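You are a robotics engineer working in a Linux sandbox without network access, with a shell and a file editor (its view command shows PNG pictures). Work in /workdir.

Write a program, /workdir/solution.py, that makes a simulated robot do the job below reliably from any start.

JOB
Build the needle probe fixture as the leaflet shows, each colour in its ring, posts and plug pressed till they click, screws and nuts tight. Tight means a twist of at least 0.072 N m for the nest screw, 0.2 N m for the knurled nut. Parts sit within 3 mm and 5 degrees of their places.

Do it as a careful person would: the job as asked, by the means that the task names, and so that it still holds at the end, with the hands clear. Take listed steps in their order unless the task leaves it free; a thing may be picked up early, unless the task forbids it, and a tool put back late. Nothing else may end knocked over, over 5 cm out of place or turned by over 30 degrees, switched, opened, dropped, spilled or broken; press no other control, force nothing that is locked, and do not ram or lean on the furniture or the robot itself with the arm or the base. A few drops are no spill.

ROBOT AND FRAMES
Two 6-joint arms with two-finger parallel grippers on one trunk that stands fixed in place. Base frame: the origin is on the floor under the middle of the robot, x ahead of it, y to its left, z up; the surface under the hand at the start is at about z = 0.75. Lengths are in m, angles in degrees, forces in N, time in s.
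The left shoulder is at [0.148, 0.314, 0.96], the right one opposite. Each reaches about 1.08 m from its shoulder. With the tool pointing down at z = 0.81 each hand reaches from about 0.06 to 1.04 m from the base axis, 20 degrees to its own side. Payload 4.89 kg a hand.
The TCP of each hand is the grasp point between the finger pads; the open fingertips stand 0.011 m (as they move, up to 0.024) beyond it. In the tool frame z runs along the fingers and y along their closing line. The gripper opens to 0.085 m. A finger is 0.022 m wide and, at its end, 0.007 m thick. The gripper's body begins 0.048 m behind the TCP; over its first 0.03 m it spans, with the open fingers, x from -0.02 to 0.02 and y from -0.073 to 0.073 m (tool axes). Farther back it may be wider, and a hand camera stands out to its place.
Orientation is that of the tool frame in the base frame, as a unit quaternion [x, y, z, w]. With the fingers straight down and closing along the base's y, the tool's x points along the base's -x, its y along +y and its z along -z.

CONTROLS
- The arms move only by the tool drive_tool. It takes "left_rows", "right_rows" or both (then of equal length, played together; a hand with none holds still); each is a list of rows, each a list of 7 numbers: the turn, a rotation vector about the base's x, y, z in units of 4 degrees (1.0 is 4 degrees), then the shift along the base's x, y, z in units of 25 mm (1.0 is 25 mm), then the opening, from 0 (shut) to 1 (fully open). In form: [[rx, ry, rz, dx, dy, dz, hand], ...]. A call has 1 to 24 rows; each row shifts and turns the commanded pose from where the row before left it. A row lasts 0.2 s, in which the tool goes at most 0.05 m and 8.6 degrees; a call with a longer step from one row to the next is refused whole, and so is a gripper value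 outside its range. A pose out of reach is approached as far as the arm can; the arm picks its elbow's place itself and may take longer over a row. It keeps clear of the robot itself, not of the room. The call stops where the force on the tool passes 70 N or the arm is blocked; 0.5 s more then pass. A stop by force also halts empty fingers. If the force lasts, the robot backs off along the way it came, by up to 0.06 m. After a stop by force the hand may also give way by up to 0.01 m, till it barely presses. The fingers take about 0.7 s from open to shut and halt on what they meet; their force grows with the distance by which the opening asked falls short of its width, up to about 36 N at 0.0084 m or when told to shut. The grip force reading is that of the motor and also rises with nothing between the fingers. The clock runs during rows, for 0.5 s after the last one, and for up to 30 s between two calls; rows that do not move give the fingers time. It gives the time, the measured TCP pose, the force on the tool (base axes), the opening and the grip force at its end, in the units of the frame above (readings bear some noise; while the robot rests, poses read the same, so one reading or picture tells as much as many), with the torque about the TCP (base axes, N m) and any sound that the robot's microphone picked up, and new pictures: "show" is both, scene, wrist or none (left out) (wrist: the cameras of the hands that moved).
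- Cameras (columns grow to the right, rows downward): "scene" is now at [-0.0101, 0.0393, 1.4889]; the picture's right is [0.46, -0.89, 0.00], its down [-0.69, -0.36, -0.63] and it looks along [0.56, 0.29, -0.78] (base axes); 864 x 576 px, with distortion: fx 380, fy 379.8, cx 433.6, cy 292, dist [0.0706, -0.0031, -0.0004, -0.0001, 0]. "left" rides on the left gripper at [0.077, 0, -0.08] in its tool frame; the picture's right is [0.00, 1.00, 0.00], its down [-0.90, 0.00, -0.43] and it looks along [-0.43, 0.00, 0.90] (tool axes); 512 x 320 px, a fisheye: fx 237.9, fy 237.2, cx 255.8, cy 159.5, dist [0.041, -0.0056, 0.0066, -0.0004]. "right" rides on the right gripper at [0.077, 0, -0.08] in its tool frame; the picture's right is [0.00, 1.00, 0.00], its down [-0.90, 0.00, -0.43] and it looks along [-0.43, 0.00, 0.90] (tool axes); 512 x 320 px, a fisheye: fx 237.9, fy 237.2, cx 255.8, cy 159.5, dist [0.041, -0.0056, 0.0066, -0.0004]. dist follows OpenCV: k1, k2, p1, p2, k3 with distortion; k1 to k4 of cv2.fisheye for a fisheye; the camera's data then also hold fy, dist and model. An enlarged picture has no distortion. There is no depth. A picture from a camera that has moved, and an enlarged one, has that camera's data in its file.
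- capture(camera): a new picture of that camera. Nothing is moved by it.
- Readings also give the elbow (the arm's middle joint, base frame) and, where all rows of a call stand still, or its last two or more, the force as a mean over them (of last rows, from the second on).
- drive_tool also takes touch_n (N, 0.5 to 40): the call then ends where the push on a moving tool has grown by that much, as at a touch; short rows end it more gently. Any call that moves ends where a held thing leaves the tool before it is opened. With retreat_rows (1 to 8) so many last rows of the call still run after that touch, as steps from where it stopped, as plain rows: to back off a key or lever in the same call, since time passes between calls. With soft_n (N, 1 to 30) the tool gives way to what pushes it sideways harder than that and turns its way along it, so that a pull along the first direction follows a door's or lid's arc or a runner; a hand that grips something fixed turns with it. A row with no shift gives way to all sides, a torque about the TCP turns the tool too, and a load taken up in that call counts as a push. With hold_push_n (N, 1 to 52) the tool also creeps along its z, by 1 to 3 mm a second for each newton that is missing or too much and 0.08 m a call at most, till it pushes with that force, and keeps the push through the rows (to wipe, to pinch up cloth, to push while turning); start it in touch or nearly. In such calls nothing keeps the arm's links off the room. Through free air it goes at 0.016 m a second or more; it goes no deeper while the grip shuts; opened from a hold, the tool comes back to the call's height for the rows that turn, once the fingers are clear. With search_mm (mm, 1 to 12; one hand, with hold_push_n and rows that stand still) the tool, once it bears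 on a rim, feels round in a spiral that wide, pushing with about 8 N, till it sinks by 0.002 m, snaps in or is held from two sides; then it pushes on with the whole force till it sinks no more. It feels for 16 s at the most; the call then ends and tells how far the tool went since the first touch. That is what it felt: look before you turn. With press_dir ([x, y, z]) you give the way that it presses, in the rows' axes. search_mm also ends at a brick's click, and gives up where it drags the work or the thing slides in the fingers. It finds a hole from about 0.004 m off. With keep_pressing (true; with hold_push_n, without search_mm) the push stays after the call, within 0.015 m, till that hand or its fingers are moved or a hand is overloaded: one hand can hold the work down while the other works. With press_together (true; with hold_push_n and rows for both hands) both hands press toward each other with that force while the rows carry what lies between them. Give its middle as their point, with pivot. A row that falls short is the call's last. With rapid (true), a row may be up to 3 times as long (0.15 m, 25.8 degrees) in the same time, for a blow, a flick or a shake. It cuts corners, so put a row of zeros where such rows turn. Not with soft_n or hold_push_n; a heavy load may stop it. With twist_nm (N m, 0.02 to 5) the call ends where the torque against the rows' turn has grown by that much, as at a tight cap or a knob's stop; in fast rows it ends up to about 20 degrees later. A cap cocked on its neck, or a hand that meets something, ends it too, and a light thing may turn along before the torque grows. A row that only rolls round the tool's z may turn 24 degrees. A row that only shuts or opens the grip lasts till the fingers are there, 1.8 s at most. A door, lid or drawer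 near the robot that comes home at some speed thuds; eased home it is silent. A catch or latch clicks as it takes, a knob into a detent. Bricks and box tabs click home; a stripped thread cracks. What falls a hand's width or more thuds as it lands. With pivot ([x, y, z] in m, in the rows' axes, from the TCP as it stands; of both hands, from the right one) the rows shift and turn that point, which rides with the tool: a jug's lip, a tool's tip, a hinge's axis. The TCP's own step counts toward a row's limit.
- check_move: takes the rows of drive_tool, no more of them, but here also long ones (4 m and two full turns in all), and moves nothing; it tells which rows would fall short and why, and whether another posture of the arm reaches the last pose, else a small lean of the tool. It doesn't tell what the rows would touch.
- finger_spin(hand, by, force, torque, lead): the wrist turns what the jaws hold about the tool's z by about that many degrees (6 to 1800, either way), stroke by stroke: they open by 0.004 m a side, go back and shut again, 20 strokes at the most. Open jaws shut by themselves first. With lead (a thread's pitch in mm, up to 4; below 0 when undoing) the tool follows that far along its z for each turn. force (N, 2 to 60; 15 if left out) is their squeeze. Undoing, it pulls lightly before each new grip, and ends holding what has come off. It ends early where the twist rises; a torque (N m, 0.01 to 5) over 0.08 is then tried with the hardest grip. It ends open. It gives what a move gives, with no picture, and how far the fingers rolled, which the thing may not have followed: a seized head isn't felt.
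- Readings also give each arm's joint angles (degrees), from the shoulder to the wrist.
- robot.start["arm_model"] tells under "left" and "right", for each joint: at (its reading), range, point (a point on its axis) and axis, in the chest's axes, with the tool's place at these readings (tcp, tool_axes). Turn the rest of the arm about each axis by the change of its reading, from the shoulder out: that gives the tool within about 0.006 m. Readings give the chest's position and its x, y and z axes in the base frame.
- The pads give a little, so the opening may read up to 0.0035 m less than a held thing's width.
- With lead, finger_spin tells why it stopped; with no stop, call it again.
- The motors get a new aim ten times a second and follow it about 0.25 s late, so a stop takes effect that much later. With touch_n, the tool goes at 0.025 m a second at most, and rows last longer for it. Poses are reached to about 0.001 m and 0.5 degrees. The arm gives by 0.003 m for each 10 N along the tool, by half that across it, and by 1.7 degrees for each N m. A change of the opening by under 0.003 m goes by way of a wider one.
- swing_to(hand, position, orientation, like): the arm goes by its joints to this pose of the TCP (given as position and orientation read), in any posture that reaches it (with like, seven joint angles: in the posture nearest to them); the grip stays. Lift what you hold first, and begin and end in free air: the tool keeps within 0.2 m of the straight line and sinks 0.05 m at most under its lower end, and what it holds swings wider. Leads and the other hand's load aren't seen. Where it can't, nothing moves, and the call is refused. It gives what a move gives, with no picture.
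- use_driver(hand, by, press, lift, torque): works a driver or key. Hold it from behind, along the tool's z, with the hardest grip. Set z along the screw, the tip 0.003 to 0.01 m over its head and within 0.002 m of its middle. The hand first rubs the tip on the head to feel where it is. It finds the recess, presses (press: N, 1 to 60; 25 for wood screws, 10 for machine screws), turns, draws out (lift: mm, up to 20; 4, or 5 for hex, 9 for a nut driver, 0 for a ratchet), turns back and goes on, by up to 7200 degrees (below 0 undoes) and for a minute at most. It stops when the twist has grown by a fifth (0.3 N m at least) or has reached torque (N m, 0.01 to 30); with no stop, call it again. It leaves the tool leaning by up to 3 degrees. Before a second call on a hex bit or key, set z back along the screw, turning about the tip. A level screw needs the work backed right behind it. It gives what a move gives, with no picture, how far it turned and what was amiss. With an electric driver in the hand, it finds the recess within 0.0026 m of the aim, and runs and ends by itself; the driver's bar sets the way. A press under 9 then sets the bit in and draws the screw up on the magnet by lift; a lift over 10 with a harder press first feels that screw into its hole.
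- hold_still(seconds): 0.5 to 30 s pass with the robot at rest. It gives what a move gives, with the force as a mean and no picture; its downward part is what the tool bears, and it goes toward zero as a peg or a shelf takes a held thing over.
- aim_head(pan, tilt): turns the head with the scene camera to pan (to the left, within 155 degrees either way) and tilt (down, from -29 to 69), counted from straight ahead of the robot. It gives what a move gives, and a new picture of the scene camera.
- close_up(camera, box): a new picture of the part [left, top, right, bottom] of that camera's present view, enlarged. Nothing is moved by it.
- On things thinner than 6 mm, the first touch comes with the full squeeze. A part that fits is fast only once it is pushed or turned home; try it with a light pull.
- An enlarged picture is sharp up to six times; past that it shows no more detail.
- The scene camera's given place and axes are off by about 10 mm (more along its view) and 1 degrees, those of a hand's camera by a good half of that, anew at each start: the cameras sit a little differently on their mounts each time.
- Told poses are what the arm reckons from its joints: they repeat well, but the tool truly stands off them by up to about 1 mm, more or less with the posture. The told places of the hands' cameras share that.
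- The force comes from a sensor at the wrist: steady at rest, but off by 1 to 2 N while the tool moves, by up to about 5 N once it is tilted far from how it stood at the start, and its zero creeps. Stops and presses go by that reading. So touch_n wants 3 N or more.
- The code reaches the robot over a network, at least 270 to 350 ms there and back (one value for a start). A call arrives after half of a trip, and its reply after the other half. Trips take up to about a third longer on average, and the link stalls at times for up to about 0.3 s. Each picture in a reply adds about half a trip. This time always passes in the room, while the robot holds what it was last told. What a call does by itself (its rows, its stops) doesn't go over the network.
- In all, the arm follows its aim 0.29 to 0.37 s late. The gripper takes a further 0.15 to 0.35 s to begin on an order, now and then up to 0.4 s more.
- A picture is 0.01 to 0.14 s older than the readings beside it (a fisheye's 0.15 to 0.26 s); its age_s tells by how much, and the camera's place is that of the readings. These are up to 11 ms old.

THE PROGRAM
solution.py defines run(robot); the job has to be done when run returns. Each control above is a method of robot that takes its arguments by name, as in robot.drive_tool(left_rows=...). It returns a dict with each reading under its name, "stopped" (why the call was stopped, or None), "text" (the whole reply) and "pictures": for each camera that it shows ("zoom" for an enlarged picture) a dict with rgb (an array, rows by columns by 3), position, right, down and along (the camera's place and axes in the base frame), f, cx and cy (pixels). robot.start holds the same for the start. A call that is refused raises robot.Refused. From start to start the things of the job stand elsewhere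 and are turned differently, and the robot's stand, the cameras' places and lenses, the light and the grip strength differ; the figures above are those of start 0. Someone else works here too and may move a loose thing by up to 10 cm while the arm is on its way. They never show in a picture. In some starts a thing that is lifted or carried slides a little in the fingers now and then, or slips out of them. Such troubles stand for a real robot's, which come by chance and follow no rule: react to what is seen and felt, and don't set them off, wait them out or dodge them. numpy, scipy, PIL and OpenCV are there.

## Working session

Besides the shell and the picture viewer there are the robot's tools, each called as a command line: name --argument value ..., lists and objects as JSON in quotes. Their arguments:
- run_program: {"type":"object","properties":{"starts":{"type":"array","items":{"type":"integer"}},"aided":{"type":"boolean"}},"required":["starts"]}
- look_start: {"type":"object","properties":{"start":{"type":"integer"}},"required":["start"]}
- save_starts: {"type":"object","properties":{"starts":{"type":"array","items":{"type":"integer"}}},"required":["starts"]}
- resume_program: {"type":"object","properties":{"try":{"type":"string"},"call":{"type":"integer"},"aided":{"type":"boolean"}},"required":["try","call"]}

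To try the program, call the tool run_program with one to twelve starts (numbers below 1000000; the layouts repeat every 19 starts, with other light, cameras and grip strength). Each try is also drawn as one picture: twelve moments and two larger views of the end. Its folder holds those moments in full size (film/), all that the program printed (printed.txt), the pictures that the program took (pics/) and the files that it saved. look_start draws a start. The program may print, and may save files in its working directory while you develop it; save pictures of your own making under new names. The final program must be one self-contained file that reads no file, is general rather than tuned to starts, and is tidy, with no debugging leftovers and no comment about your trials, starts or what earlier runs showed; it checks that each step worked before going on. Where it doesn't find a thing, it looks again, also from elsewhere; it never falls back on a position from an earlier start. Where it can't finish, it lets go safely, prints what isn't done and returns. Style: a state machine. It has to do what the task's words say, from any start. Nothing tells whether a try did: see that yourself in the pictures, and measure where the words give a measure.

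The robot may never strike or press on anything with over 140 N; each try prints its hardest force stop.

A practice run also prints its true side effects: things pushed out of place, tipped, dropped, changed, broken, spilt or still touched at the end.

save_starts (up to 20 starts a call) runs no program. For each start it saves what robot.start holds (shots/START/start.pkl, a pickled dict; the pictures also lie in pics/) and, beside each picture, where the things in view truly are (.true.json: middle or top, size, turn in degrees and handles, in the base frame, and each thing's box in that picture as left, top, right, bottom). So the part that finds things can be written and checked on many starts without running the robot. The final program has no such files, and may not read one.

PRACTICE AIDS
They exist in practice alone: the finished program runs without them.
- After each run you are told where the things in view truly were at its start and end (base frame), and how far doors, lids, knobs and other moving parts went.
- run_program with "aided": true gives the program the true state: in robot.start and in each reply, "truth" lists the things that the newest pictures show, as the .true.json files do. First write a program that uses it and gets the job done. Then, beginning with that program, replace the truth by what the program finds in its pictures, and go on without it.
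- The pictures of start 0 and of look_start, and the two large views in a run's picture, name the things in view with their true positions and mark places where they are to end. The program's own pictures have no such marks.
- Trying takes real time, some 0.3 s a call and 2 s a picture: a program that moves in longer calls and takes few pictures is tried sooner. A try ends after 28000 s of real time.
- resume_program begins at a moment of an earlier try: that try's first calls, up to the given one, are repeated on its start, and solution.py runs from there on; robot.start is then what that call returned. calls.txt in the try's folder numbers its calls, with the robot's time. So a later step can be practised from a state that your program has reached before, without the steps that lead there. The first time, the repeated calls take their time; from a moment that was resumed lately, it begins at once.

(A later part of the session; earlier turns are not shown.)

```bash
cd /workdir; cat src/e_arm.py src/f_bench.py
```

```text
# ---------------------------------------------------------------- the arm

SHOULDER = np.array([60.0, 420.0, 960.0])
SIDE_OFFSET, WRIST_OFFSET, HAND_LENGTH, LONGEST_SPAN = 134.0, 100.0, 242.0, 800.0
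CLEAR_HEIGHT = TABLE + 92
WIDE_OPEN = 85.0
HAND_CORNERS = np.vstack([corners_of(*box) for box in hand_shape(12).boxes])


class Dropped(Exception):
    """The held part has left the fingers."""


class Blocked(Exception):
    """A move through free air did not get to its end."""


def arm_posture(tool):
    """For a tool pose: the arm's bearing, the span of its long links and the height of their end."""
    wrist = tool[:3, 3] - HAND_LENGTH * tool[:3, 2] - SHOULDER
    bearing = np.arctan2(wrist[1], wrist[0]) + np.arcsin(min(SIDE_OFFSET / np.hypot(*wrist[:2]), 1))
    ahead = np.array([np.cos(bearing), np.sin(bearing), 0])
    joint = wrist - WRIST_OFFSET * unit(np.cross(tool[:3, 2], np.cross(UP, ahead)))
    return np.degrees(bearing), np.hypot(joint @ ahead, joint[2]), joint[2] + SHOULDER[2]


def heading(tool):
    """The tool's roll, counted as the wrist has to turn for it, and its lean as a rotation vector."""
    lean, bearing = swing(-UP, tool[:3, 2]), arm_posture(tool)[0]
    return bearing + wrap(yaw_of(turn(-lean) @ tool[:3, :3] @ FINGERS_DOWN) - bearing), lean


def raised(tool, load=()):
    """The pose over this one at which the hand and its load are above all on the table."""
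    lowest = apply(tool, np.vstack([HAND_CORNERS, *load]))[:, 2].min()
    return shifted(tool, UP * max(CLEAR_HEIGHT - lowest, 0))


def strain(tool):
    """How awkward a tool pose is for the arm; infinite if it is out of reach."""
    (bearing, _, height), (roll, lean) = arm_posture(tool), heading(tool)
    span = arm_posture(shifted(tool, UP * (CLEAR_HEIGHT - TABLE)))[1]
    if not 200 < span < LONGEST_SPAN or abs(roll - bearing) > 160 or height < TABLE + 145:
        return np.inf
    return abs(roll) / 90 + np.linalg.norm(lean) / 15 + 3 * ramp(span, LONGEST_SPAN - 25, LONGEST_SPAN)


def is_near(tool, other):
    return level_gap(tool[:, 3], other[:, 3]) < 45 and np.linalg.norm(rotvec_of(tool[:3, :3] @ other[:3, :3].T)) < 35


def path(start, end, step):
    """Poses from one to the other, a row apart."""
    (roll, lean), (end_roll, end_lean) = heading(start), heading(end)
    shift, angle = end[:3, 3] - start[:3, 3], abs(end_roll - roll) + np.linalg.norm(end_lean - lean)
    count = int(max(np.linalg.norm(shift) / step, angle / 8.3)) + 1
    return [pose(start[:3, 3] + part * shift,
                 turn(lean + part * (end_lean - lean)) @ turn(UP * (roll + part * (end_roll - roll))) @ FINGERS_DOWN)
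            for part in np.arange(1, count + 1) / count]


class Arm:
    """The left arm. 'tool' is its measured pose and 'aim' the commanded one."""

    def __init__(self, robot):
        self.robot = robot
        self.load, self.load_width = (), None
        self.read(robot.start)
        self.aim, self.opening = self.tool, self.width
        self.lens = robot.start["pictures"]["left"]
        self.mount = inverse(self.tool) @ told_camera(self.lens)
        self.mount_error, self.gains = np.eye(4), np.ones(3)

    def read(self, reply):
        self.tool = pose(1000 * np.array(reply["left_position"]),
                         Rotation.from_quat(reply["left_orientation"]).as_matrix())
        self.width = 1000 * reply["left_width"]
        self.moment = np.array(reply["left_moment"])
        self.stop, self.text = reply["stopped"] or "", reply["text"]
        DEV.reply(self, reply)  #dev
        if self.stop or "out of reach" in self.text:
            self.aim = self.tool
        if self.load_width and ("left the tool" in self.stop or self.width < self.load_width / 2):
            self.load, self.load_width = (), None
            raise Dropped

    def play(self, poses, openings=None, **options):
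        """Runs through poses, one to a row; tells whether it was stopped on the way."""
        steps = list(zip(poses, openings or [self.opening] * len(poses)))
        for first in range(0, len(steps), 24):
            rows = []
            for target, self.opening in steps[first:first + 24]:
                rows.append([*rotvec_of(target[:3, :3] @ self.aim[:3, :3].T) / 4,
                             *(target[:3, 3] - self.aim[:3, 3]) / 25, min(self.opening / WIDE_OPEN, 1)])
                self.aim = target
            self.read(self.robot.drive_tool(left_rows=np.round(rows, 6).tolist(), **options))
            if self.stop:
                return True
        return False

    def move(self, *targets, step=40):
        """Moves through free air by way of the targets."""
        poses = [self.aim]
        for target in targets:
            poses += path(poses[-1], target, step)
        if self.play(poses[1:]) or np.linalg.norm(self.tool[:3, 3] - poses[-1][:3, 3]) > 6:
            raise Blocked
        self.aim = self.tool

    def rise(self):
        if raised(self.aim, self.load)[2, 3] > self.aim[2, 3] + 3:
            self.move(raised(self.aim, self.load), step=12 if self.load_width else 20)

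    def travel(self, target, lane):
        """Goes to the target, or over it if it is low; far moves and turns are made no farther out than the lane."""
        self.rise()
        ends = [self.aim, raised(target, self.load)]
        if not is_near(*ends):
            ends[1:1] = [shifted(end, (min(lane - end[0, 3], 0), 0, 0)) for end in ends]
        self.move(*(raised(stage, self.load) for leg in zip(ends, ends[1:]) for stage in path(*leg, 38)), step=49)

    def lower(self, stages, force):
        """Goes straight down by stages of (height, step) till it meets this force; tells whether it did."""
        poses = [self.aim]
        for height, step in stages:
            if height < poses[-1][2, 3]:
                poses += path(poses[-1], shifted(poses[-1], UP * (height - poses[-1][2, 3])), step)
        return self.play(poses[1:], touch_n=force)

    def hold(self, corners):
        """Notes that a part with these corners (tool frame) is between the fingers."""
        self.load, self.load_width = corners, self.width

    def open_to(self, opening):
        self.load, self.load_width = (), None
        if abs(opening - self.opening) > 0.5:
            self.play([self.aim], [opening])

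    def spin(self, **options):
        self.read(self.robot.finger_spin(hand="left", **options))
        self.aim, self.opening = self.tool, self.width

    def look(self, point, radius):
        """An enlarged picture of what lies within the radius of a point."""
        local = apply(inverse(self.tool @ self.mount @ self.mount_error), point)
        angle = np.arctan2(np.hypot(*local[:2]), local[2])
        outward = self.lens["f"] * angle * (1 + self.lens["dist"][0] * angle ** 2) * unit(local[:2])
        size = np.array(self.lens["rgb"].shape[1::-1])
        half = int(np.clip(self.lens["f"] * np.arctan2(radius, np.linalg.norm(local)), 43, size[1] / 2))
        middle = np.clip(np.rint(outward + (self.lens["cx"], self.lens["cy"])), half, size - half).astype(int)
        reply = self.robot.close_up(camera="left", box=np.r_[middle - half, middle + half].tolist())
        DEV.picture(self, reply)  #dev
        return Picture(reply["pictures"]["zoom"], (finger_shape(self.width), self.tool), self.mount_error, self.gains)

    def outlook(self, point, roll, distance):
        """A tool pose from which the camera sees the point aslant, out of the glare and past the fingers."""
        axes = turn(UP * roll) @ turn((0, -12, 0)) @ FINGERS_DOWN
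        sight = turn(UP * roll) @ turn((0, -27, 0)) @ -UP
        return pose(point - distance * sight - axes @ self.mount[:3, 3], axes)


def park_right_arm(robot):
    """Takes the right hand up and out of the way; tells whether it got there."""
    here = 1000 * np.array(robot.start["right_position"])
    for target in ((min(here[0], 500), here[1], 1100), (400, -520, 1100)):
        count = int(np.linalg.norm(target - here) / 45) + 1
        row = [0.0, 0.0, 0.0, *((target - here) / count / 25).tolist(), 1.0]
        here = 1000 * np.array(robot.drive_tool(right_rows=[row] * count)["right_position"])
    return here[1] < -400


# ---------------------------------------------------------------- the bench

Plan = namedtuple("Plan", "cost grip tool opening goal")
GRID = np.stack(np.meshgrid(np.arange(300, 1200, CELL), np.arange(-260, 1040, CELL), [0.0], indexing="ij"), -1)[:, :, 0]
WITHIN_REACH = np.linalg.norm(GRID[..., :2] - SHOULDER[:2], axis=-1) < 1080
UNSEEN, BARE, COVERED, CLUTTER = range(4)
FAINTEST, PLAIN = 0.36, 0.42
RELEASE_GAP = 5.0
HANDY = np.array([480.0, 380.0, TABLE])


def cells_of(points):
    index = np.rint((np.asarray(points)[..., :2] - GRID[0, 0, :2]) / CELL)
    return tuple(np.moveaxis(np.clip(index, 0, np.array(GRID.shape[:2]) - 1).astype(int), -1, 0))


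def morph(mask, operation, across):
    return cv2.morphologyEx(mask.astype(np.uint8), operation, np.ones((int(across / CELL) | 1,) * 2)) > 0


class Thing:
    def __init__(self, kind, frame):
        self.kind, self.pose, self.loose = kind, frame, bool(kind.grips)

    def centre(self):
        return self.kind.centre(self.pose)

    def surface(self):
        return apply(self.pose, self.kind.surface)

    def distance(self, points):
        return self.kind.shape.distance(apply(inverse(self.pose), points))


class Bench:
    """What is known to be where, and how the hand can get at it."""

    def __init__(self):
        self.table = TABLE
        self.things = []
        self.ground = np.full(GRID.shape[:2], UNSEEN)
        self.walls, self.walled_off = np.zeros((0, 3)), ~WITHIN_REACH
        self.failed_tools, self.missed_places = [], []

    def loose(self, kind):
        return [thing for thing in self.things if thing.kind is kind and thing.loose]

    def others(self, *but):
        return [thing for thing in self.things if thing not in but]

    def screens(self, *but):
        return [(thing.kind.shape, thing.pose) for thing in self.others(*but)]

    def forget(self, thing):
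        self.things = self.others(thing)

    def heights(self, *but):
        """For each cell of the table, the top of what is known to be there."""
        tops = np.full(GRID.shape[:2], self.table)
        for thing in self.others(*but):
            points = thing.surface()
            np.maximum.at(tops, cells_of(points), points[:, 2])
        return cv2.morphologyEx(tops, cv2.MORPH_CLOSE, np.ones((3, 3)))

    def note_ground(self, pictures):
        """Marks where the table is bare, and where it holds something that is no part of the kit."""
        cells, bare = GRID + UP * self.table, np.zeros(GRID.shape[:2], bool)
        for picture in pictures:
            seen = picture.shows(cells, grow=2)
            bare |= seen & (picture.colour_at("wood", cells) > 0.5)
            odd = seen & ~bare
            self.ground[odd & (self.ground == UNSEEN)] = COVERED
            odd[odd] = picture.shows(cells[odd], self.screens(), grow=4)
            self.ground[odd] = CLUTTER
        self.ground[bare] = BARE

    def note_walls(self):
        """Takes whatever is large and stands behind bare table, as the leaflet does, for a wall."""
        bare = self.ground == BARE
        labels = cv2.connectedComponents(morph(bare, cv2.MORPH_CLOSE, 12).astype(np.uint8))[1]
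        bare &= labels == np.bincount(labels[bare], minlength=1).argmax()
        labels = cv2.connectedComponents(morph(~bare, cv2.MORPH_OPEN, 130).astype(np.uint8))[1]
        outer = np.isin(labels, np.r_[labels[-1], labels[:, 0], labels[:, -1]]) & (labels > 0)
        large = morph(outer, cv2.MORPH_DILATE, 20) & ~bare
        foot = large & ~morph(large, cv2.MORPH_ERODE, 12) & np.maximum.accumulate(bare, axis=0)
        self.walls = (GRID[foot][::2, None] + np.outer(self.table + np.arange(0, 330, 10), UP)).reshape(-1, 3)
        self.walled_off = self.walled_off | large

    def empty_slots(self):
        """Poses in the probe block at which no probe is known to be."""
        slots = [block.pose @ slot for block in self.things if block.kind is BLOCK for slot in BLOCK_SLOTS]
        return [slot for slot in slots
                if all(thing.distance(apply(slot, [UP * 43]))[0] > 0 for thing in self.things)]

    def is_free(self, kind, frame):
        """Whether a thing could be there: nothing else is, and close looks haven't ruled it out."""
        points = apply(frame, kind.surface[::3])
        return (points[:, 2].min() > self.table - 6 and not self.walled_off[cells_of(frame[:3, 3])]
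                and all((thing.distance(points) < (2 if thing.kind is kind else -1.5)).mean() < 0.15 for thing in self.things)
                and sum(level_gap(place, kind.centre(frame)) < 10 for place in self.missed_places) < 2)

    def rank(self, kind, sighting):
        """A sighting's quality, with a bonus for bare table round it."""
        ring = kind.centre(sighting.pose) + (kind.radius + 4) * compass(16)
        return sighting.quality + 0.2 * (self.ground[cells_of(ring)] == BARE).mean()

    def discover(self, pictures, kind, count=1, fallen=False):
        """Adds up to so many further things of a kind that the pictures show, and returns them."""
        places = GRID + self.heights()[..., None] * UP
        places = places[~self.walled_off & (fallen | (places[..., 2] < self.table + 1))]
        found = [sighting for picture in pictures
                 for sighting in detect(picture, kind, places, self.screens(), fallen)]
        found.sort(key=lambda sighting: -self.rank(kind, sighting))
        added, least = [], 0.55 if kind.flat else PLAIN
        DEV.say('  disc', kind.name, [(round(s.quality, 2), s.pose[:3, 3].round().tolist(), round(tilt_of(s.pose)), self.is_free(kind, s.pose)) for s in found[:6]])  #dev
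        for sighting in found:
            if len(added) < count and sighting.quality > least and self.is_free(kind, sighting.pose):
                added.append(Thing(kind, sighting.pose))
                added[-1].quality = self.rank(kind, sighting) - .2  #dev
                self.things.append(added[-1])
        self.rival = next(((self.rank(kind, s) - .2, s.pose[:2, 3]) for s in found if self.is_free(kind, s.pose)), (0, 0))  #dev
        return added

    def discover_probes(self, pictures):
        """Adds the probes that the pictures show in their block."""
        for slot in self.empty_slots():
            found = []
            for picture, kind in product(pictures, PROBES.values()):
                if picture.colour_at(kind.shape.colours[0], apply(slot, kind.shape.spots)).mean() > 0.3:
                    frame = fit([picture], kind, slot, STANDING, 2, self.screens())
                    found.append((quality(picture, kind, frame, self.screens()), Thing(kind, frame)))
            best, thing = max(found, key=lambda option: option[0], default=(0, None))
            if best > FAINTEST:
                thing.quality = best  #dev
                self.things.append(thing)

    def lying_on(self, thing):
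        """A loose thing that lies on this one, if any."""
        tops = self.heights(*self.others(thing))
        for other in self.others(thing):
            points = other.surface()
            over = tops[cells_of(points)] > self.table
            if other.loose and over.sum() > 20 and points[over, 2].min() > thing.pose[2, 3] + 3:
                return other
        return None

    def propped_up(self):
        """The largest loose flat thing that isn't flat on the table, and so may hide another."""
        propped = [thing for thing in self.things
                   if thing.loose and thing.kind.flat and thing.pose[2, 3] > self.table + 3]
        return max(propped, key=lambda thing: thing.kind.radius, default=None)

    def revise(self, picture):
        """Forgets the loose things that the picture should show and doesn't, and finds the block anew."""
        for thing in [thing for thing in self.things if thing.loose or thing.kind is BLOCK]:
            screens = self.screens(thing)
            if (picture.shows(apply(thing.pose, thing.kind.shape.spots), screens).mean() > 0.8
                    and recognise(picture, thing.kind, thing.pose, screens).quality < 0.3):
                DEV.say('  gone', thing.kind.name, loud=True)  #dev
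                self.forget(thing)
        if all(thing.kind is not BLOCK for thing in self.things):
            self.discover([picture], BLOCK)

    def resting_places(self, thing):
        """Lists of poses at which to set a thing down: upright first, and then on its side."""
        kind = thing.kind
        if kind in PROBES.values():
            yield self.empty_slots()
        else:
            yield self.spare_places(thing, kind.attitudes(np.eye(3), 45))
        if kind.rests:
            yield self.spare_places(thing, kind.attitudes(kind.rests[0], 90)[1::2])

    def resting_place(self, thing, grip):
        """Where to set down a thing that is held with this grip, or None."""
        for goals in self.resting_places(thing):
            frames = [frame for goal in goals for frame in thing.kind.alike(goal)]
            frame = self.best_hold(frames, grip, grip.width + RELEASE_GAP, self.solids(thing))[1]
            if frame is not None:
                return frame
        return None

    def spare_places(self, thing, attitudes):
        """For each attitude, a pose on the bare table with as much room round it as can be had."""
        taken = (self.ground != BARE) | (self.heights() > self.table)
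        room = CELL * cv2.distanceTransform((~morph(taken, cv2.MORPH_OPEN, 8)).astype(np.uint8), cv2.DIST_L2, 5)
        places = GRID[::4, ::4].reshape(-1, 3) + UP * self.table
        poses = []
        for attitude in attitudes:
            outline = apply(attitude, thing.kind.surface[::len(thing.kind.surface) // 100 + 1])
            least = room[cells_of(places[:, None] + outline)].min(1)
            best = np.argmax(np.minimum(least, 70) - np.linalg.norm(places - (thing.centre() + HANDY) / 2, axis=1) / 10)
            if least[best] > 12:
                poses.append(shifted(attitude, places[best]))
        return poses

    def crowding(self, tool, width, opening, solids):
        """How tight it is round the hand in this pose; infinite if it would touch something."""
        hand = hand_shape(opening)
        tool = tool @ pose((0, 0, max(fingertip(width) - fingertip(opening), 0)))

        def clearance(points, reach):
            near = points[np.abs(points[:, :2] - tool[:2, 3]).max(1) < reach]
            return hand.distance(apply(inverse(tool), near)).min(initial=99)

        reach = 110 + 3 * (180 - tilt_of(tool))
        gap = min(clearance(solids, reach), clearance(self.walls, reach) - 2)
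        lowest = min(apply(tool, corners_of(*box))[:, 2].min() for box in hand.boxes)
        if gap < 0.3 or lowest < self.table + 0.6:
            return np.inf
        clutter = GRID[self.ground == CLUTTER] + UP * self.table
        failures = sum(np.linalg.norm(failed[:3, 3] - tool[:3, 3]) < 12
                       and np.linalg.norm(rotvec_of(failed[:3, :3] @ tool[:3, :3].T)) < 40
                       for failed in self.failed_tools)
        return (12 / (1 + min(gap, 11)) - 1 + 8 * failures
                + 7 * ramp(clearance(clutter + UP * 14, reach), 6, -1)
                + 3 * ramp(clearance(clutter + UP * 35, reach), 6, -1))

    def best_hold(self, frames, grip, opening, solids):
        """The cost and the pose of the easiest of a part's poses to hold it in with this grip."""
        best = (np.inf, None)
        for cost, frame in sorted(((strain(frame @ grip.tool), frame) for frame in frames), key=lambda x: x[0]):
            if cost >= best[0] - 0.5:
                break
            cost += self.crowding(frame @ grip.tool, grip.width, opening, solids)
            best = min(best, (cost, frame), key=lambda option: option[0])
        return best

    def can_hold(self, thing, frame, grip):
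        return self.best_hold([frame], grip, grip.width + RELEASE_GAP, self.solids(thing))[1] is not None

    def solids(self, *but):
        return np.vstack([thing.surface() for thing in self.others(*but)])

    def plan(self, thing, goals):
        """The easiest way to take a thing and put it at one of the goals, or None."""
        kind, solids = thing.kind, self.solids(thing)
        goals = [frame for goal in goals for frame in kind.alike(goal)]
        best = Plan(np.inf, *[None] * 4)
        for grip, (spare, extra) in product(kind.grips, ((14, 0), (7, 2))):
            if grip.cost + extra >= best.cost - 1:
                continue
            taking, source = self.best_hold(kind.alike(thing.pose), grip, grip.width + spare, solids)
            cost = grip.cost + extra + taking
            if cost < best.cost:
                putting, goal = self.best_hold(goals, grip, grip.width + RELEASE_GAP, solids)
                if cost + putting < best.cost:
                    best = Plan(cost + putting, grip, source @ grip.tool, grip.width + spare, goal)
        return best if best.grip else None
```

```bash
cd /workdir; cat src/g_machine.py
```

```text
# ---------------------------------------------------------------- the job

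# 'place' is the part's pose on the base. It meets the fixture 'entry' above that place, is turned
# rather than pushed for the last 'thread', and 'clicks' if it has to be pressed home.
Step = namedtuple("Step", "kind place entry thread clicks", defaults=(0, False))
STEPS = [Step(NEST, pose((0, 0, PLATE)), 6),
         *(Step(SCREW, pose((x, 0, 9)), 12, thread=3) for x in SCREW_HOLES),
         Step(BOARD, pose((0, 0, 21)), 5),
         *(Step(SLEEVE, pose((x, 0, PLATE)), STUD_TOP - PLATE) for x in STUDS),
         Step(BRIDGE, pose((0, 0, 43)), STUD_TOP - 43),
         *(Step(NUT, pose((x, 0, 55)), STUD_TOP - 55, thread=7) for x in STUDS),
         *(Step(PROBES[colour], pose((x, y, 23)), 32) for colour, x, y in PROBE_RINGS),
         Step(PLUG, pose((*SOCKET, PLATE)), 6, clicks=True),
         *(Step(POSTS[colour], pose((*POST_RINGS[colour], 5)), 8, clicks=True) for colour in ("black", "red"))]
STOCK = [(BRIDGE, 1), (NEST, 1), (BOARD, 1), (PLUG, 1), (NUT, 2), *((post, 1) for post in POSTS.values()),
         (SLEEVE, 2), (SCREW, 2)]
SURVEY_SPOTS = np.array([(560, y, TABLE) for y in (745, 495, 245, -5)] + [(815, y, TABLE) for y in (-5, 245, 495, 745)])
SURVEY_ROLLS = (0, 80, -80)
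MOST_TRIES = 14
SCREW_PITCH, SCREW_TWIST, SCREW_STROKE = 0.8, 0.11, np.linspace(22, -22, 7)
NUT_PITCH, NUT_TWIST = 1.25, 0.32


class State(Enum):
    SURVEY = auto()
    CALIBRATE = auto()
    TAKE_STOCK = auto()
    CHOOSE = auto()
    SEARCH = auto()
    APPROACH = auto()
    GRASP = auto()
    PLACE = auto()
    PUT_BACK = auto()
    TURN_SCREW = auto()
    TURN_NUT = auto()
    CHECK = auto()
    RECOVER = auto()
    REVIEW = auto()
    END = auto()


class Builder:
    """The state machine: each state is the method of its name and returns the next state."""

    def __init__(self, robot):
        self.robot, self.arm, self.bench = robot, Arm(robot), Bench()
        DEV.bench, DEV.builder = self.bench, self  #dev
        self.pictures, self.base, self.lane = [], None, SURVEY_SPOTS[:, 0].max()
        self.fitted, self.tries, self.number = {}, [0] * len(STEPS), 0
        self.thing, self.plan, self.aside, self.fastened = None, None, False, False
        self.last_seen = None

    @property
    def step(self):
        return STEPS[self.number]

    @property
    def goal(self):
        return self.base @ self.step.place

    def build(self):
        state = State.SURVEY
        while state is not State.END:
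            DEV.tag = f"{state.name} {self.step.kind.name}"; DEV.say(state.name, self.number, self.step.kind.name)  #dev
            try:
                state = getattr(self, state.name.lower())()
            except (Dropped, Blocked, self.robot.Refused) as trouble:
                DEV.say(state.name, self.step.kind.name, repr(trouble), self.arm.tool[:3, 3], loud=True)  #dev
                self.tries[self.number] += 1
                state = State.RECOVER if self.bench.things and self.tries[self.number] <= MOST_TRIES else State.END

    def finish(self):
        """Lets go, takes the hand away and tells what isn't done."""
        for action in (self.put_back, self.retire):
            try:
                action()
            except (Dropped, Blocked, self.robot.Refused):
                print(f"The arm could not {action.__name__.replace('_', ' ')}.")
        left = [step.kind.name for number, step in enumerate(STEPS) if number not in self.fitted]
        print("Not done: " + ", ".join(left) if left else "The fixture is built.")

    def retire(self):
        self.arm.travel(pose((480, 480, TABLE + 280), FINGERS_DOWN), self.lane)

    def view(self, point, roll, distance):
        """A wide picture of a place, or None if the arm can't bring the camera there."""
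        tool = self.arm.outlook(point, roll, distance)
        if strain(tool) == np.inf or self.bench.crowding(tool, 0, WIDE_OPEN, self.bench.walls) == np.inf:
            return None
        self.arm.opening = WIDE_OPEN
        self.arm.travel(tool, self.lane)
        return self.arm.look(point, 0.48 * distance)

    # ---- getting to know the bench

    def survey(self):
        if not park_right_arm(self.robot):
            return State.END
        for roll in SURVEY_ROLLS:
            self.pictures += filter(None, (self.view(spot, roll, 425) for spot in SURVEY_SPOTS))
            self.arm.gains = white_balance(self.pictures)
            for picture in self.pictures:
                picture.balance(self.arm.gains)
            places = GRID[WITHIN_REACH] + UP * TABLE
            found = best_first(sighting for picture in self.pictures for sighting in detect(picture, BASE, places))
            if found and found[0].quality > PLAIN:
                self.base = found[0].pose
                self.lane = self.base[0, 3] + 25
                return State.CALIBRATE
        return State.END

    def calibrate(self):
        """Finds how the camera sits on the hand, from views of the base all round and a touch on its plate."""
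        arm, middle, pictures, frames = self.arm, BASE.centre(self.base), [], []
        places = grid_around(apply(self.base, BASE.anchor), 32, self.base[2, 3])
        for roll, aside, distance in ((100, 0, 240), (0, 90, 300), (0, -90, 300), (-100, 0, 240)):
            arm.travel(arm.outlook(middle + (0, aside, 0), roll, distance), self.lane)
            picture = arm.look(middle, 150)
            found = detect(picture, BASE, places)
            if found and found[0].quality > 0.6:
                pictures.append(picture)
                frames.append(found[0].pose)
        tip = fingertip(0)
        arm.opening = 0
        arm.travel(pose(apply(self.base, (0, 28, PLATE)), FINGERS_DOWN), self.lane)
        touched = arm.lower([(TABLE + PLATE + tip + 10, 10), (TABLE + tip - 5, 1.5)], 5)
        plate_height = arm.tool[2, 3] - tip
        arm.rise()
        if touched and len(pictures) >= 3:
            arm.mount_error, self.base, misfit = calibrate(pictures, frames, plate_height)
            DEV.say('cal', off(arm.mount_error, np.eye(4)), self.base[:3, 3], yaw_of(self.base), misfit, loud=True); DEV.data.update(err=arm.mount_error, base=self.base, gains=arm.gains)  #dev
            if misfit < 0.7:
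                return State.TAKE_STOCK
        self.tries[0] += 4
        return State.CALIBRATE if self.tries[0] < MOST_TRIES else State.END

    def take_stock(self):
        bench = self.bench
        for picture in self.pictures:
            picture.correct(self.arm.mount_error)
        bench.table = self.base[2, 3]
        bench.things.append(Thing(BASE, self.base))
        bench.note_ground(self.pictures)
        bench.note_walls()
        bench.discover(self.pictures, BLOCK)
        bench.discover_probes(self.pictures)
        for kind, count in STOCK:
            bench.discover(self.pictures, kind, count)
        bench.ground[:] = UNSEEN
        bench.note_ground(self.pictures)
        DEV.say('stock', len(bench.things), loud=True); DEV.data.update(ground=bench.ground.copy())  #dev
        return State.CHOOSE

    # ---- finding a part

    def choose(self):
        """Picks the first step that is left, and the thing to take for it or out of its way."""
        left = [number for number in range(len(STEPS)) if number not in self.fitted]
        if not left:
            return State.REVIEW
        self.number, self.fastened = left[0], False
        self.tries[self.number] += 1
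        if self.tries[self.number] > MOST_TRIES:
            return State.END
        ready = self.bench.loose(self.step.kind)
        if ready:
            self.thing = self.bench.lying_on(ready[0]) or ready[0]
        else:
            self.thing = self.bench.propped_up() if self.last_seen is None else None
        return State.APPROACH if self.thing else State.SEARCH

    def search(self):
        """Looks round where the part was last seen, and then over the whole table, from several sides."""
        kind, bench = self.step.kind, self.bench
        near = self.goal[:3, 3] if self.last_seen is None else np.r_[self.last_seen[:2], bench.table]
        spots = sorted(SURVEY_SPOTS, key=lambda spot: level_gap(spot, near))
        views = [(near, roll, 290) for roll in (*SURVEY_ROLLS, 150, -140)]
        views += [(spot, roll, 400) for roll in SURVEY_ROLLS for spot in spots]
        for picture in filter(None, (self.view(*view) for view in views)):
            bench.revise(picture)
            if kind in PROBES.values():
                bench.discover_probes([picture])
            if bench.loose(kind) or bench.discover([picture], kind, fallen=True):
                bench.note_ground([picture])
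                return State.CHOOSE
        return State.END

    def lose(self, place):
        self.bench.forget(self.thing)
        self.last_seen = place
        return State.CHOOSE

    def make_plan(self):
        """A plan to fit the thing, or else to put it aside so that it is easier to take."""
        thing, bench = self.thing, self.bench
        self.aside = False
        if thing.kind is self.step.kind:
            plan = bench.plan(thing, [shifted(self.goal, UP * self.step.thread)])
            if plan:
                return plan
        self.aside = True
        for goals in bench.resting_places(thing):
            plan = bench.plan(thing, goals)
            if plan:
                return plan
        return None

    def approach(self):
        """Goes over the thing and measures it from there."""
        arm, bench, thing = self.arm, self.bench, self.thing
        self.plan = self.make_plan()
        for _ in range(3):
            if not self.plan:
                DEV.say('no plan', thing.kind.name, thing.pose[:3, 3], tilt_of(thing.pose), loud=True)  #dev
                break
            DEV.say('  plan', self.plan.cost, 'aside', self.aside, 'tool', self.plan.tool[:3, 3], *heading(self.plan.tool), 'goal', *heading(self.plan.goal @ self.plan.grip.tool))  #dev
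            arm.opening = WIDE_OPEN
            arm.travel(self.plan.tool, self.lane)
            picture = arm.look(thing.centre(), thing.kind.radius + 30)
            seen = recognise(picture, thing.kind, thing.pose, bench.screens(thing))
            DEV.say('  seen', seen.quality, off(seen.pose, thing.pose), loud=seen.quality < PLAIN); DEV.add(kind=thing.kind.name, guess=thing.pose, pose=seen.pose, q=seen.quality)  #dev
            if seen.quality < PLAIN:
                bench.failed_tools.append(self.plan.tool)
                break
            thing.pose = seen.pose
            bench.note_ground([picture])
            self.plan = self.make_plan()
            if self.plan and is_near(raised(self.plan.tool), arm.tool):
                return State.GRASP
        bench.missed_places.append(thing.centre())
        return self.lose(thing.centre())

    # ---- moving a part

    def grasp(self):
        arm, plan = self.arm, self.plan
        arm.travel(plan.tool, self.lane)
        arm.open_to(plan.opening)
        arm.lower([(plan.tool[2, 3] + 4, 10), (plan.tool[2, 3], 2)], 5)
        if arm.tool[2, 3] < plan.tool[2, 3] + 3:
            arm.open_to(0)
            if abs(arm.width - plan.grip.width) < 2.5:
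                arm.hold(apply(inverse(plan.grip.tool), self.thing.kind.corners))
                arm.rise()
                return State.PLACE
        DEV.say('grasp failed', self.thing.kind.name, arm.tool[2, 3] - plan.tool[2, 3], arm.width, loud=True)  #dev
        self.bench.failed_tools.append(plan.tool)
        arm.open_to(plan.opening)
        arm.rise()
        return State.CHOOSE

    def measure_grip(self, grip):
        """How the part sits in the fingers now, or None if the picture doesn't show it."""
        kind, tool = self.thing.kind, self.arm.tool
        expected = tool @ inverse(grip.tool)
        seen = find_in_hand(self.arm.look(apply(expected, kind.corners.mean(0)), kind.radius + 12), kind, expected, tool)
        DEV.say('  in hand', kind.name, seen.quality, off(inverse(tool) @ seen.pose, inverse(tool) @ expected), loud=seen.quality < PLAIN or np.abs(off(seen.pose, expected)).max() > 2.5); DEV.add(kind=kind.name, guess=expected, pose=seen.pose, q=seen.quality)  #dev
        return grip._replace(tool=inverse(seen.pose) @ tool) if seen.quality > FAINTEST else None

    def place(self):
        """Brings the part over its goal, lines it up as it sits in the fingers and lowers it by feel."""
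        arm, bench, thing = self.arm, self.bench, self.thing
        grip, goal = self.plan.grip, self.plan.goal
        arm.travel(goal @ grip.tool, self.lane)
        for nudge in (np.zeros(3), np.zeros(3), *(1.2 * compass(4))):
            grip = self.measure_grip(grip)
            if not grip:
                break
            if not bench.can_hold(thing, goal, grip):
                self.aside, goal = True, bench.resting_place(thing, grip)
                if goal is None:
                    break
            arm.hold(apply(inverse(grip.tool), thing.kind.corners))
            target = shifted(goal @ grip.tool, nudge)
            arm.travel(target, self.lane)
            if self.seat(target[2, 3]):
                thing.pose = goal
                arm.open_to(grip.width + RELEASE_GAP)
                arm.rise()
                return State.CHOOSE if self.aside else State.CHECK
            arm.rise()
        return State.PUT_BACK

    def seat(self, height):
        """Lowers the hand till the part stops; tells whether that was with the tool at this height."""
        arm, step = self.arm, self.step
        entry = height + (self.thing.kind.corners[:, 2].max() / 2 if self.aside else step.entry - step.thread)
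        arm.lower([(entry + 4, 10), (entry - 3, 1.5), (height + 4, 5), (height - 4, 1.5)], 4 if self.aside else 6)
        DEV.say('  seat', self.thing.kind.name, arm.tool[2, 3] - height, loud=abs(arm.tool[2, 3] - height) > 1.5 and not step.clicks)  #dev
        if step.clicks and not self.aside and arm.tool[2, 3] < entry - 1.5:
            heard = "heard" in arm.text
            arm.lower([(height - 12, 1)], 20)
            self.fastened = heard or "heard" in arm.text
            DEV.say('  press', self.fastened, arm.tool[2, 3] - height, loud=not self.fastened)  #dev
            return self.fastened
        return arm.tool[2, 3] < height + (step.entry - step.thread - 1.5 if step.kind is NUT else 2)

    def put_back(self):
        """Sets a held part down where it was taken."""
        arm = self.arm
        if not arm.load_width:
            return State.CHOOSE
        DEV.say('put back', self.thing.kind.name, loud=True)  #dev
        arm.travel(self.plan.tool, self.lane)
        arm.lower([(self.plan.tool[2, 3] + 30, 10), (self.plan.tool[2, 3], 2)], 4)
        arm.open_to(self.plan.opening)
        arm.rise()
        self.bench.failed_tools.append(self.plan.tool)
        return State.CHOOSE

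    def recover(self):
        """After a drop or a blocked move: gets clear and finds out where the part is."""
        place = self.arm.tool[:3, 3]
        if self.arm.load_width:
            return State.PUT_BACK
        self.arm.open_to(min(self.arm.width + RELEASE_GAP, WIDE_OPEN))
        self.arm.rise()
        if self.thing is None or self.thing not in self.bench.things or not self.thing.loose:
            return State.CHOOSE
        if self.thing.kind is self.step.kind and level_gap(place, self.goal[:, 3]) < 50:
            return State.CHECK
        return self.lose(place)

    # ---- fastening and checking

    def height_over(self, picture, number, thing):
        """How far above its place the picture shows a step's part, or None if it isn't there."""
        step = STEPS[number]
        goal = self.base @ step.place
        seen = best_first(sight(picture, step.kind, shifted(goal, UP * lift), IN_PLACE, 1.2, self.bench.screens(thing))
                          for lift in np.arange(0, step.thread + 3, 2.0))[0]
        DEV.say('  check', step.kind.name, seen.quality, off(seen.pose, goal), loud=seen.quality < PLAIN); DEV.add(kind=step.kind.name, guess=goal, pose=seen.pose, q=seen.quality)  #dev
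        there = seen.quality > FAINTEST and level_gap(seen.pose[:, 3], goal[:, 3]) < 2.5 and tilt_of(seen.pose) < 4
        return seen.pose[2, 3] - goal[2, 3] if there else None

    def check(self):
        """Looks whether the part is in its place; a screw or nut goes on to be turned and comes back here."""
        step, thing = self.step, self.thing
        self.arm.open_to(WIDE_OPEN)
        height = self.height_over(self.arm.look(step.kind.centre(self.goal), step.kind.radius + 15), self.number, thing)
        if height is not None:
            thing.pose = shifted(self.goal, UP * height)
            if step.thread and not self.fastened:
                return State.TURN_SCREW if step.kind is SCREW else State.TURN_NUT
            if height < 2 and (self.fastened or not step.clicks):
                thing.pose, thing.loose, self.last_seen = self.goal, False, None
                self.fitted[self.number] = thing
                return State.CHOOSE
        DEV.say('check failed', step.kind.name, height, loud=True)  #dev
        return self.lose(self.goal[:3, 3]) if height is None else State.CHOOSE

    def turn_screw(self):
        """Turns the head with the pads' corners, in strokes short enough to clear the nest's rim."""
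        arm, axis = self.arm, self.goal[:3, 3]
        facing = pose(yaw=0 if self.step.place[0, 3] > 0 else 180)
        hold = self.goal @ facing @ SCREW.grips[0].tool
        height, loose, firm = float(self.step.thread), SCREW.grips[0].width + 3.2, 0
        arm.opening = loose
        arm.travel(turned(hold, UP * SCREW_STROKE[0], axis), self.lane)
        arm.lower([(hold[2, 3] + height + 6, 10), (hold[2, 3] + height, 2)], 5)
        for _ in range(70):
            height = max(height - SCREW_PITCH * np.ptp(SCREW_STROKE) / 360, 0.8)
            stroke = [turned(shifted(hold, UP * height), UP * angle, axis) for angle in SCREW_STROKE]
            arm.open_to(0)
            arm.play(stroke[1:], twist_nm=SCREW_TWIST)
            firm = firm + 1 if "twist" in arm.stop else 0
            DEV.say('  stroke', _, firm, arm.moment[2])  #dev
            if firm == 3:
                self.fastened = True
                break
            back = [place for place in stroke[::-1] if wrap(yaw_of(place) - yaw_of(arm.aim)) > 0.5] or stroke[:1]
            arm.play([arm.aim, *back], [loose] * (len(back) + 1))
        DEV.say('screw', _, self.fastened, loud=True)  #dev
        arm.open_to(loose)
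        arm.rise()
        return State.CHECK if self.fastened else State.END

    def turn_nut(self):
        arm, grip = self.arm, NUT.grips[0]
        frame = self.bench.best_hold(NUT.alike(self.thing.pose), grip, grip.width + 10, self.bench.solids(self.thing))[1]
        hold = shifted(frame @ grip.tool, UP * 1.5)
        arm.opening = grip.width + 10
        arm.travel(hold, self.lane)
        arm.lower([(hold[2, 3], 10)], 5)
        for _ in range(5):
            arm.spin(by=1800, lead=NUT_PITCH, torque=NUT_TWIST)
            self.fastened = "twist" in arm.stop
            if self.fastened:
                break
        DEV.say('nut', _, self.fastened, hold[2, 3] - arm.tool[2, 3], loud=True)  #dev
        arm.rise()
        arm.travel(hold, self.lane)
        return State.CHECK if self.fastened else State.END

    def review(self):
        """Looks at the whole fixture from three sides; a part on top that has left its place is done again."""
        middle = apply(self.base, (0, -10, 35))
        pictures = list(filter(None, (self.view(middle, roll, 260) for roll in (-60, 0, 60))))
        gone = [number for number, thing in self.fitted.items()
                if thing.kind not in (NEST, SCREW, BOARD, SLEEVE)
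                and all(self.height_over(picture, number, thing) is None for picture in pictures)]
        DEV.say('review', gone, loud=True)  #dev
        for number in gone:
            self.thing = self.fitted.pop(number)
            self.lose(self.thing.centre())
        return State.CHOOSE if gone else State.END


def run(robot):
    builder = Builder(robot)
    builder.build()
    builder.finish()
```

```bash
cd /workdir; cat dev/devlib.py dev/build.py dev/ed.py dev/env.py dev/see.py; ls runs | tail -20; ls runs/012_0 | head; df -h . | tail -1
```

```text
import pickle, time, traceback
class Dev:
    def __init__(s): s.log=[]; s.tag=''; s.t=0; s.t0=time.time(); s.c0=time.process_time(); s.f=open('trace.txt','w'); s.n=0; s.truth=None; s.data={}; s.notes=[]
    def say(s,*a,loud=False):
        with np.printoptions(suppress=True,precision=1,linewidth=200):
            line=f"{s.t:.0f} "+' '.join(f'{x:.2f}' if isinstance(x,float) else str(x) for x in a)
        s.f.write(line+'\n'); s.f.flush()
        if loud: s.notes.append(line)
    def reply(s,arm,r):
        s.t=r['time_s']; s.n+=1
        extra=[l for l in r['text'].split('\n') if l and not l.startswith(('left_','right_','chest','head','time_s','left joints','right joints'))] if s.n>1 else ''
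        y,l=heading(arm.tool)
        s.say('     .',arm.tool[:3,3],f"y{y:.0f} l{np.linalg.norm(l):.0f} w{arm.width:.1f} g{r['left_grasp_force']} F{r['left_contact_force']} M{r['left_moment']}",' '.join(extra)[:260])
    def picture(s,arm,r):
        p=r['pictures']['zoom']; s.truth=r.get('truth')
        s.log.append(dict(p,rgb=None,tcp=arm.tool[:3,3]/1000,R=arm.tool[:3,:3],w=arm.width,tag=s.tag,truth=s.truth,err=arm.mount_error,gains=arm.gains,t=s.t,
                          things=[(t.kind.name,t.pose,t.loose) for t in s.bench.things] if hasattr(s,'bench') else []))
        s.say('   pic',len(s.log)-1,s.tag)
    def add(s,**k): s.log[-1].update(k)
    def dump(s):
        pickle.dump(s.log,open('log.pkl','wb')); pickle.dump(s.data,open('data.pkl','wb'))
        print('\n'.join(s.notes)[-2000:]); print(f'sim {s.t:.0f} real {time.time()-s.t0:.0f} cpu {time.process_time()-s.c0:.0f}')
DEV=Dev()
def off(a,b):
    "pose a relative to b: shift (base axes) and rotvec"
    return np.r_[a[:3,3]-b[:3,3],rotvec_of(a[:3,:3]@b[:3,:3].T)]
_run=run
def run(robot):
    try: _run(robot)
    except BaseException: DEV.say(traceback.format_exc()[-900:],loud=True)
    finally: DEV.dump()
"""build.py [final] [extra dev files...]"""
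import sys,glob,re
src=''.join(open(f).read() for f in sorted(glob.glob('/workdir/src/[a-z]_*.py')))
a=sys.argv[1:]
if a and a[0]=='final': src=''.join(l for l in src.splitlines(True) if not l.rstrip().endswith('#dev')).rstrip()+'\n'
else: src+='\n'+open('/workdir/dev/devlib.py').read()+''.join('\n'+open(f'/workdir/dev/{f}').read() for f in a)
compile(src,'solution.py','exec'); open('/workdir/solution.py','w').write(src); print(len(src.splitlines()),'lines')
import glob
def sub(old,new,count=1):
    hits=[f for f in sorted(glob.glob('/workdir/src/*.py')) if old in open(f).read()]
    assert len(hits)==1,(hits,old[:80]); s=open(hits[0]).read(); assert count==0 or s.count(old)==count,(s.count(old),old[:80])
    open(hits[0],'w').write(s.replace(old,new))
def span(a,b,new):
    hits=[f for f in sorted(glob.glob('/workdir/src/*.py')) if a in open(f).read()]
    assert len(hits)==1,(hits,a); s=open(hits[0]).read(); i=s.index(a); j=s.index(b,i+1)
    open(hits[0],'w').write(s[:i]+new+s[j:])
import sys,glob,time; sys.path.insert(0,'/workdir/dev')
from show import *
for _f in sorted(glob.glob('/workdir/src/[a-z]_*.py')): exec(compile(open(_f).read(),_f,'exec'))
np.set_printoptions(suppress=True,precision=2,linewidth=200)
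class DEV:
    tag=''
    quiet=False
    def say(*a,**k): DEV.quiet or print(*[f'{x:.2f}' if isinstance(x,float) else x for x in a])
    def add(**k): pass
def off(a,b): return np.r_[a[:3,3]-b[:3,3],rotvec_of(a[:3,:3]@b[:3,:3].T)]
def mkpic(l,err=None,gains=None): return Picture(l,(finger_shape(l['w'] if l['w']>1 else l['w']*1000),pose(l['tcp']*1000,l['R'])),l.get('err',np.eye(4)) if err is None else err,l.get('gains',np.ones(3)) if gains is None else gains)
KINDS={k.name:k for k in [BASE,BLOCK,NEST,BOARD,BRIDGE,SCREW,SLEEVE,NUT,PLUG,*POSTS.values(),*PROBES.values()]}
def draw(p,items,s=1,screens=(),im=None):
    if im is None: im=cv2.resize(p.rgb,None,fx=s,fy=s,interpolation=cv2.INTER_CUBIC)
    for k,T,*t in items:
        w,px,n=p.outline(k.shape,T); px=px[p.shows(w,screens)]
        for u in px: cv2.circle(im,tuple((((u+.5)*s-.5)*16).round().astype(int).tolist()),10,(0,255,0),-1,cv2.LINE_AA,4)
        if t and len(px): cv2.putText(im,t[0],tuple((px.max(0)*s).astype(int).tolist()),0,0.45,(255,0,255),1)
    return im
def crop(p,k,T,size=200,screens=(),m=1.5):
    c=p.project(k.centre(T)); h=k.radius*p.scale(k.centre(T))*m; s=size/(2*h)
    M=np.array([[s,0,size/2-s*c[0]],[0,s,size/2-s*c[1]]]); im=cv2.warpAffine(p.rgb,M,(size,size),flags=cv2.INTER_CUBIC)
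    w,px,n=p.outline(k.shape,T); px=px[p.shows(w,screens)]
    for u in px: cv2.circle(im,tuple(((M@[*u,1])*16).round().astype(int).tolist()),8,(0,255,0),-1,cv2.LINE_AA,4)
    return im
"""see.py RUN SELECTOR cols size : draws fitted poses. SELECTOR = python expr over i,l,tag"""
from env import *
def sel(r,expr): return [(i,l) for i,l in enumerate(load(r)) if l['file'] and eval(expr,dict(i=i,l=l,tag=l['tag'],q=l.get('q',9)))]
def render(r,i,l,size):
    p=mkpic(l); s=size/512; im=cv2.resize(p.rgb,(size,size),interpolation=cv2.INTER_AREA if s<1 else cv2.INTER_CUBIC)
    if 'pose' in l: im=draw(p,[(KINDS[l['kind']],l['pose'])],s,im=im)
    return lab(im,f"{r} {i} {l['tag'][:3]} {l.get('q',0):.2f}",.5)
if __name__=='__main__':
    tile([render(r,i,l,int(sys.argv[4])) for r in sys.argv[1].split(',') for i,l in sel(r,sys.argv[2])],int(sys.argv[3]))
009_start0
009_start19
009_start38
009_start57
010_start1
010_start13
010_start18
010_start2
011_start1
011_start13
011_start14
011_start18
011_start2
011_start5
011_start6
011_start8
012_start0
012_start1
012_start13
012_start18
/dev/vda        252G  2.0G   80G   3% /ls: cannot access 'runs/012_0': No such file or directory
```

```bash
cd /workdir; for r in 0 1 13 18; do echo == $r; grep -n "heard" runs/012_$r/trace.txt | head -5; done; grep -n "stroke" -B2 runs/012_0/trace.txt | sed -n 100,190p
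```

```text
== 0
== 1
== 13
== 18grep: runs/012_0/trace.txt: No such file or directory
grep: runs/012_1/trace.txt: No such file or directory
grep: runs/012_13/trace.txt: No such file or directory
grep: runs/012_18/trace.txt: No such file or directory
grep: runs/012_0/trace.txt: No such file or directory
```

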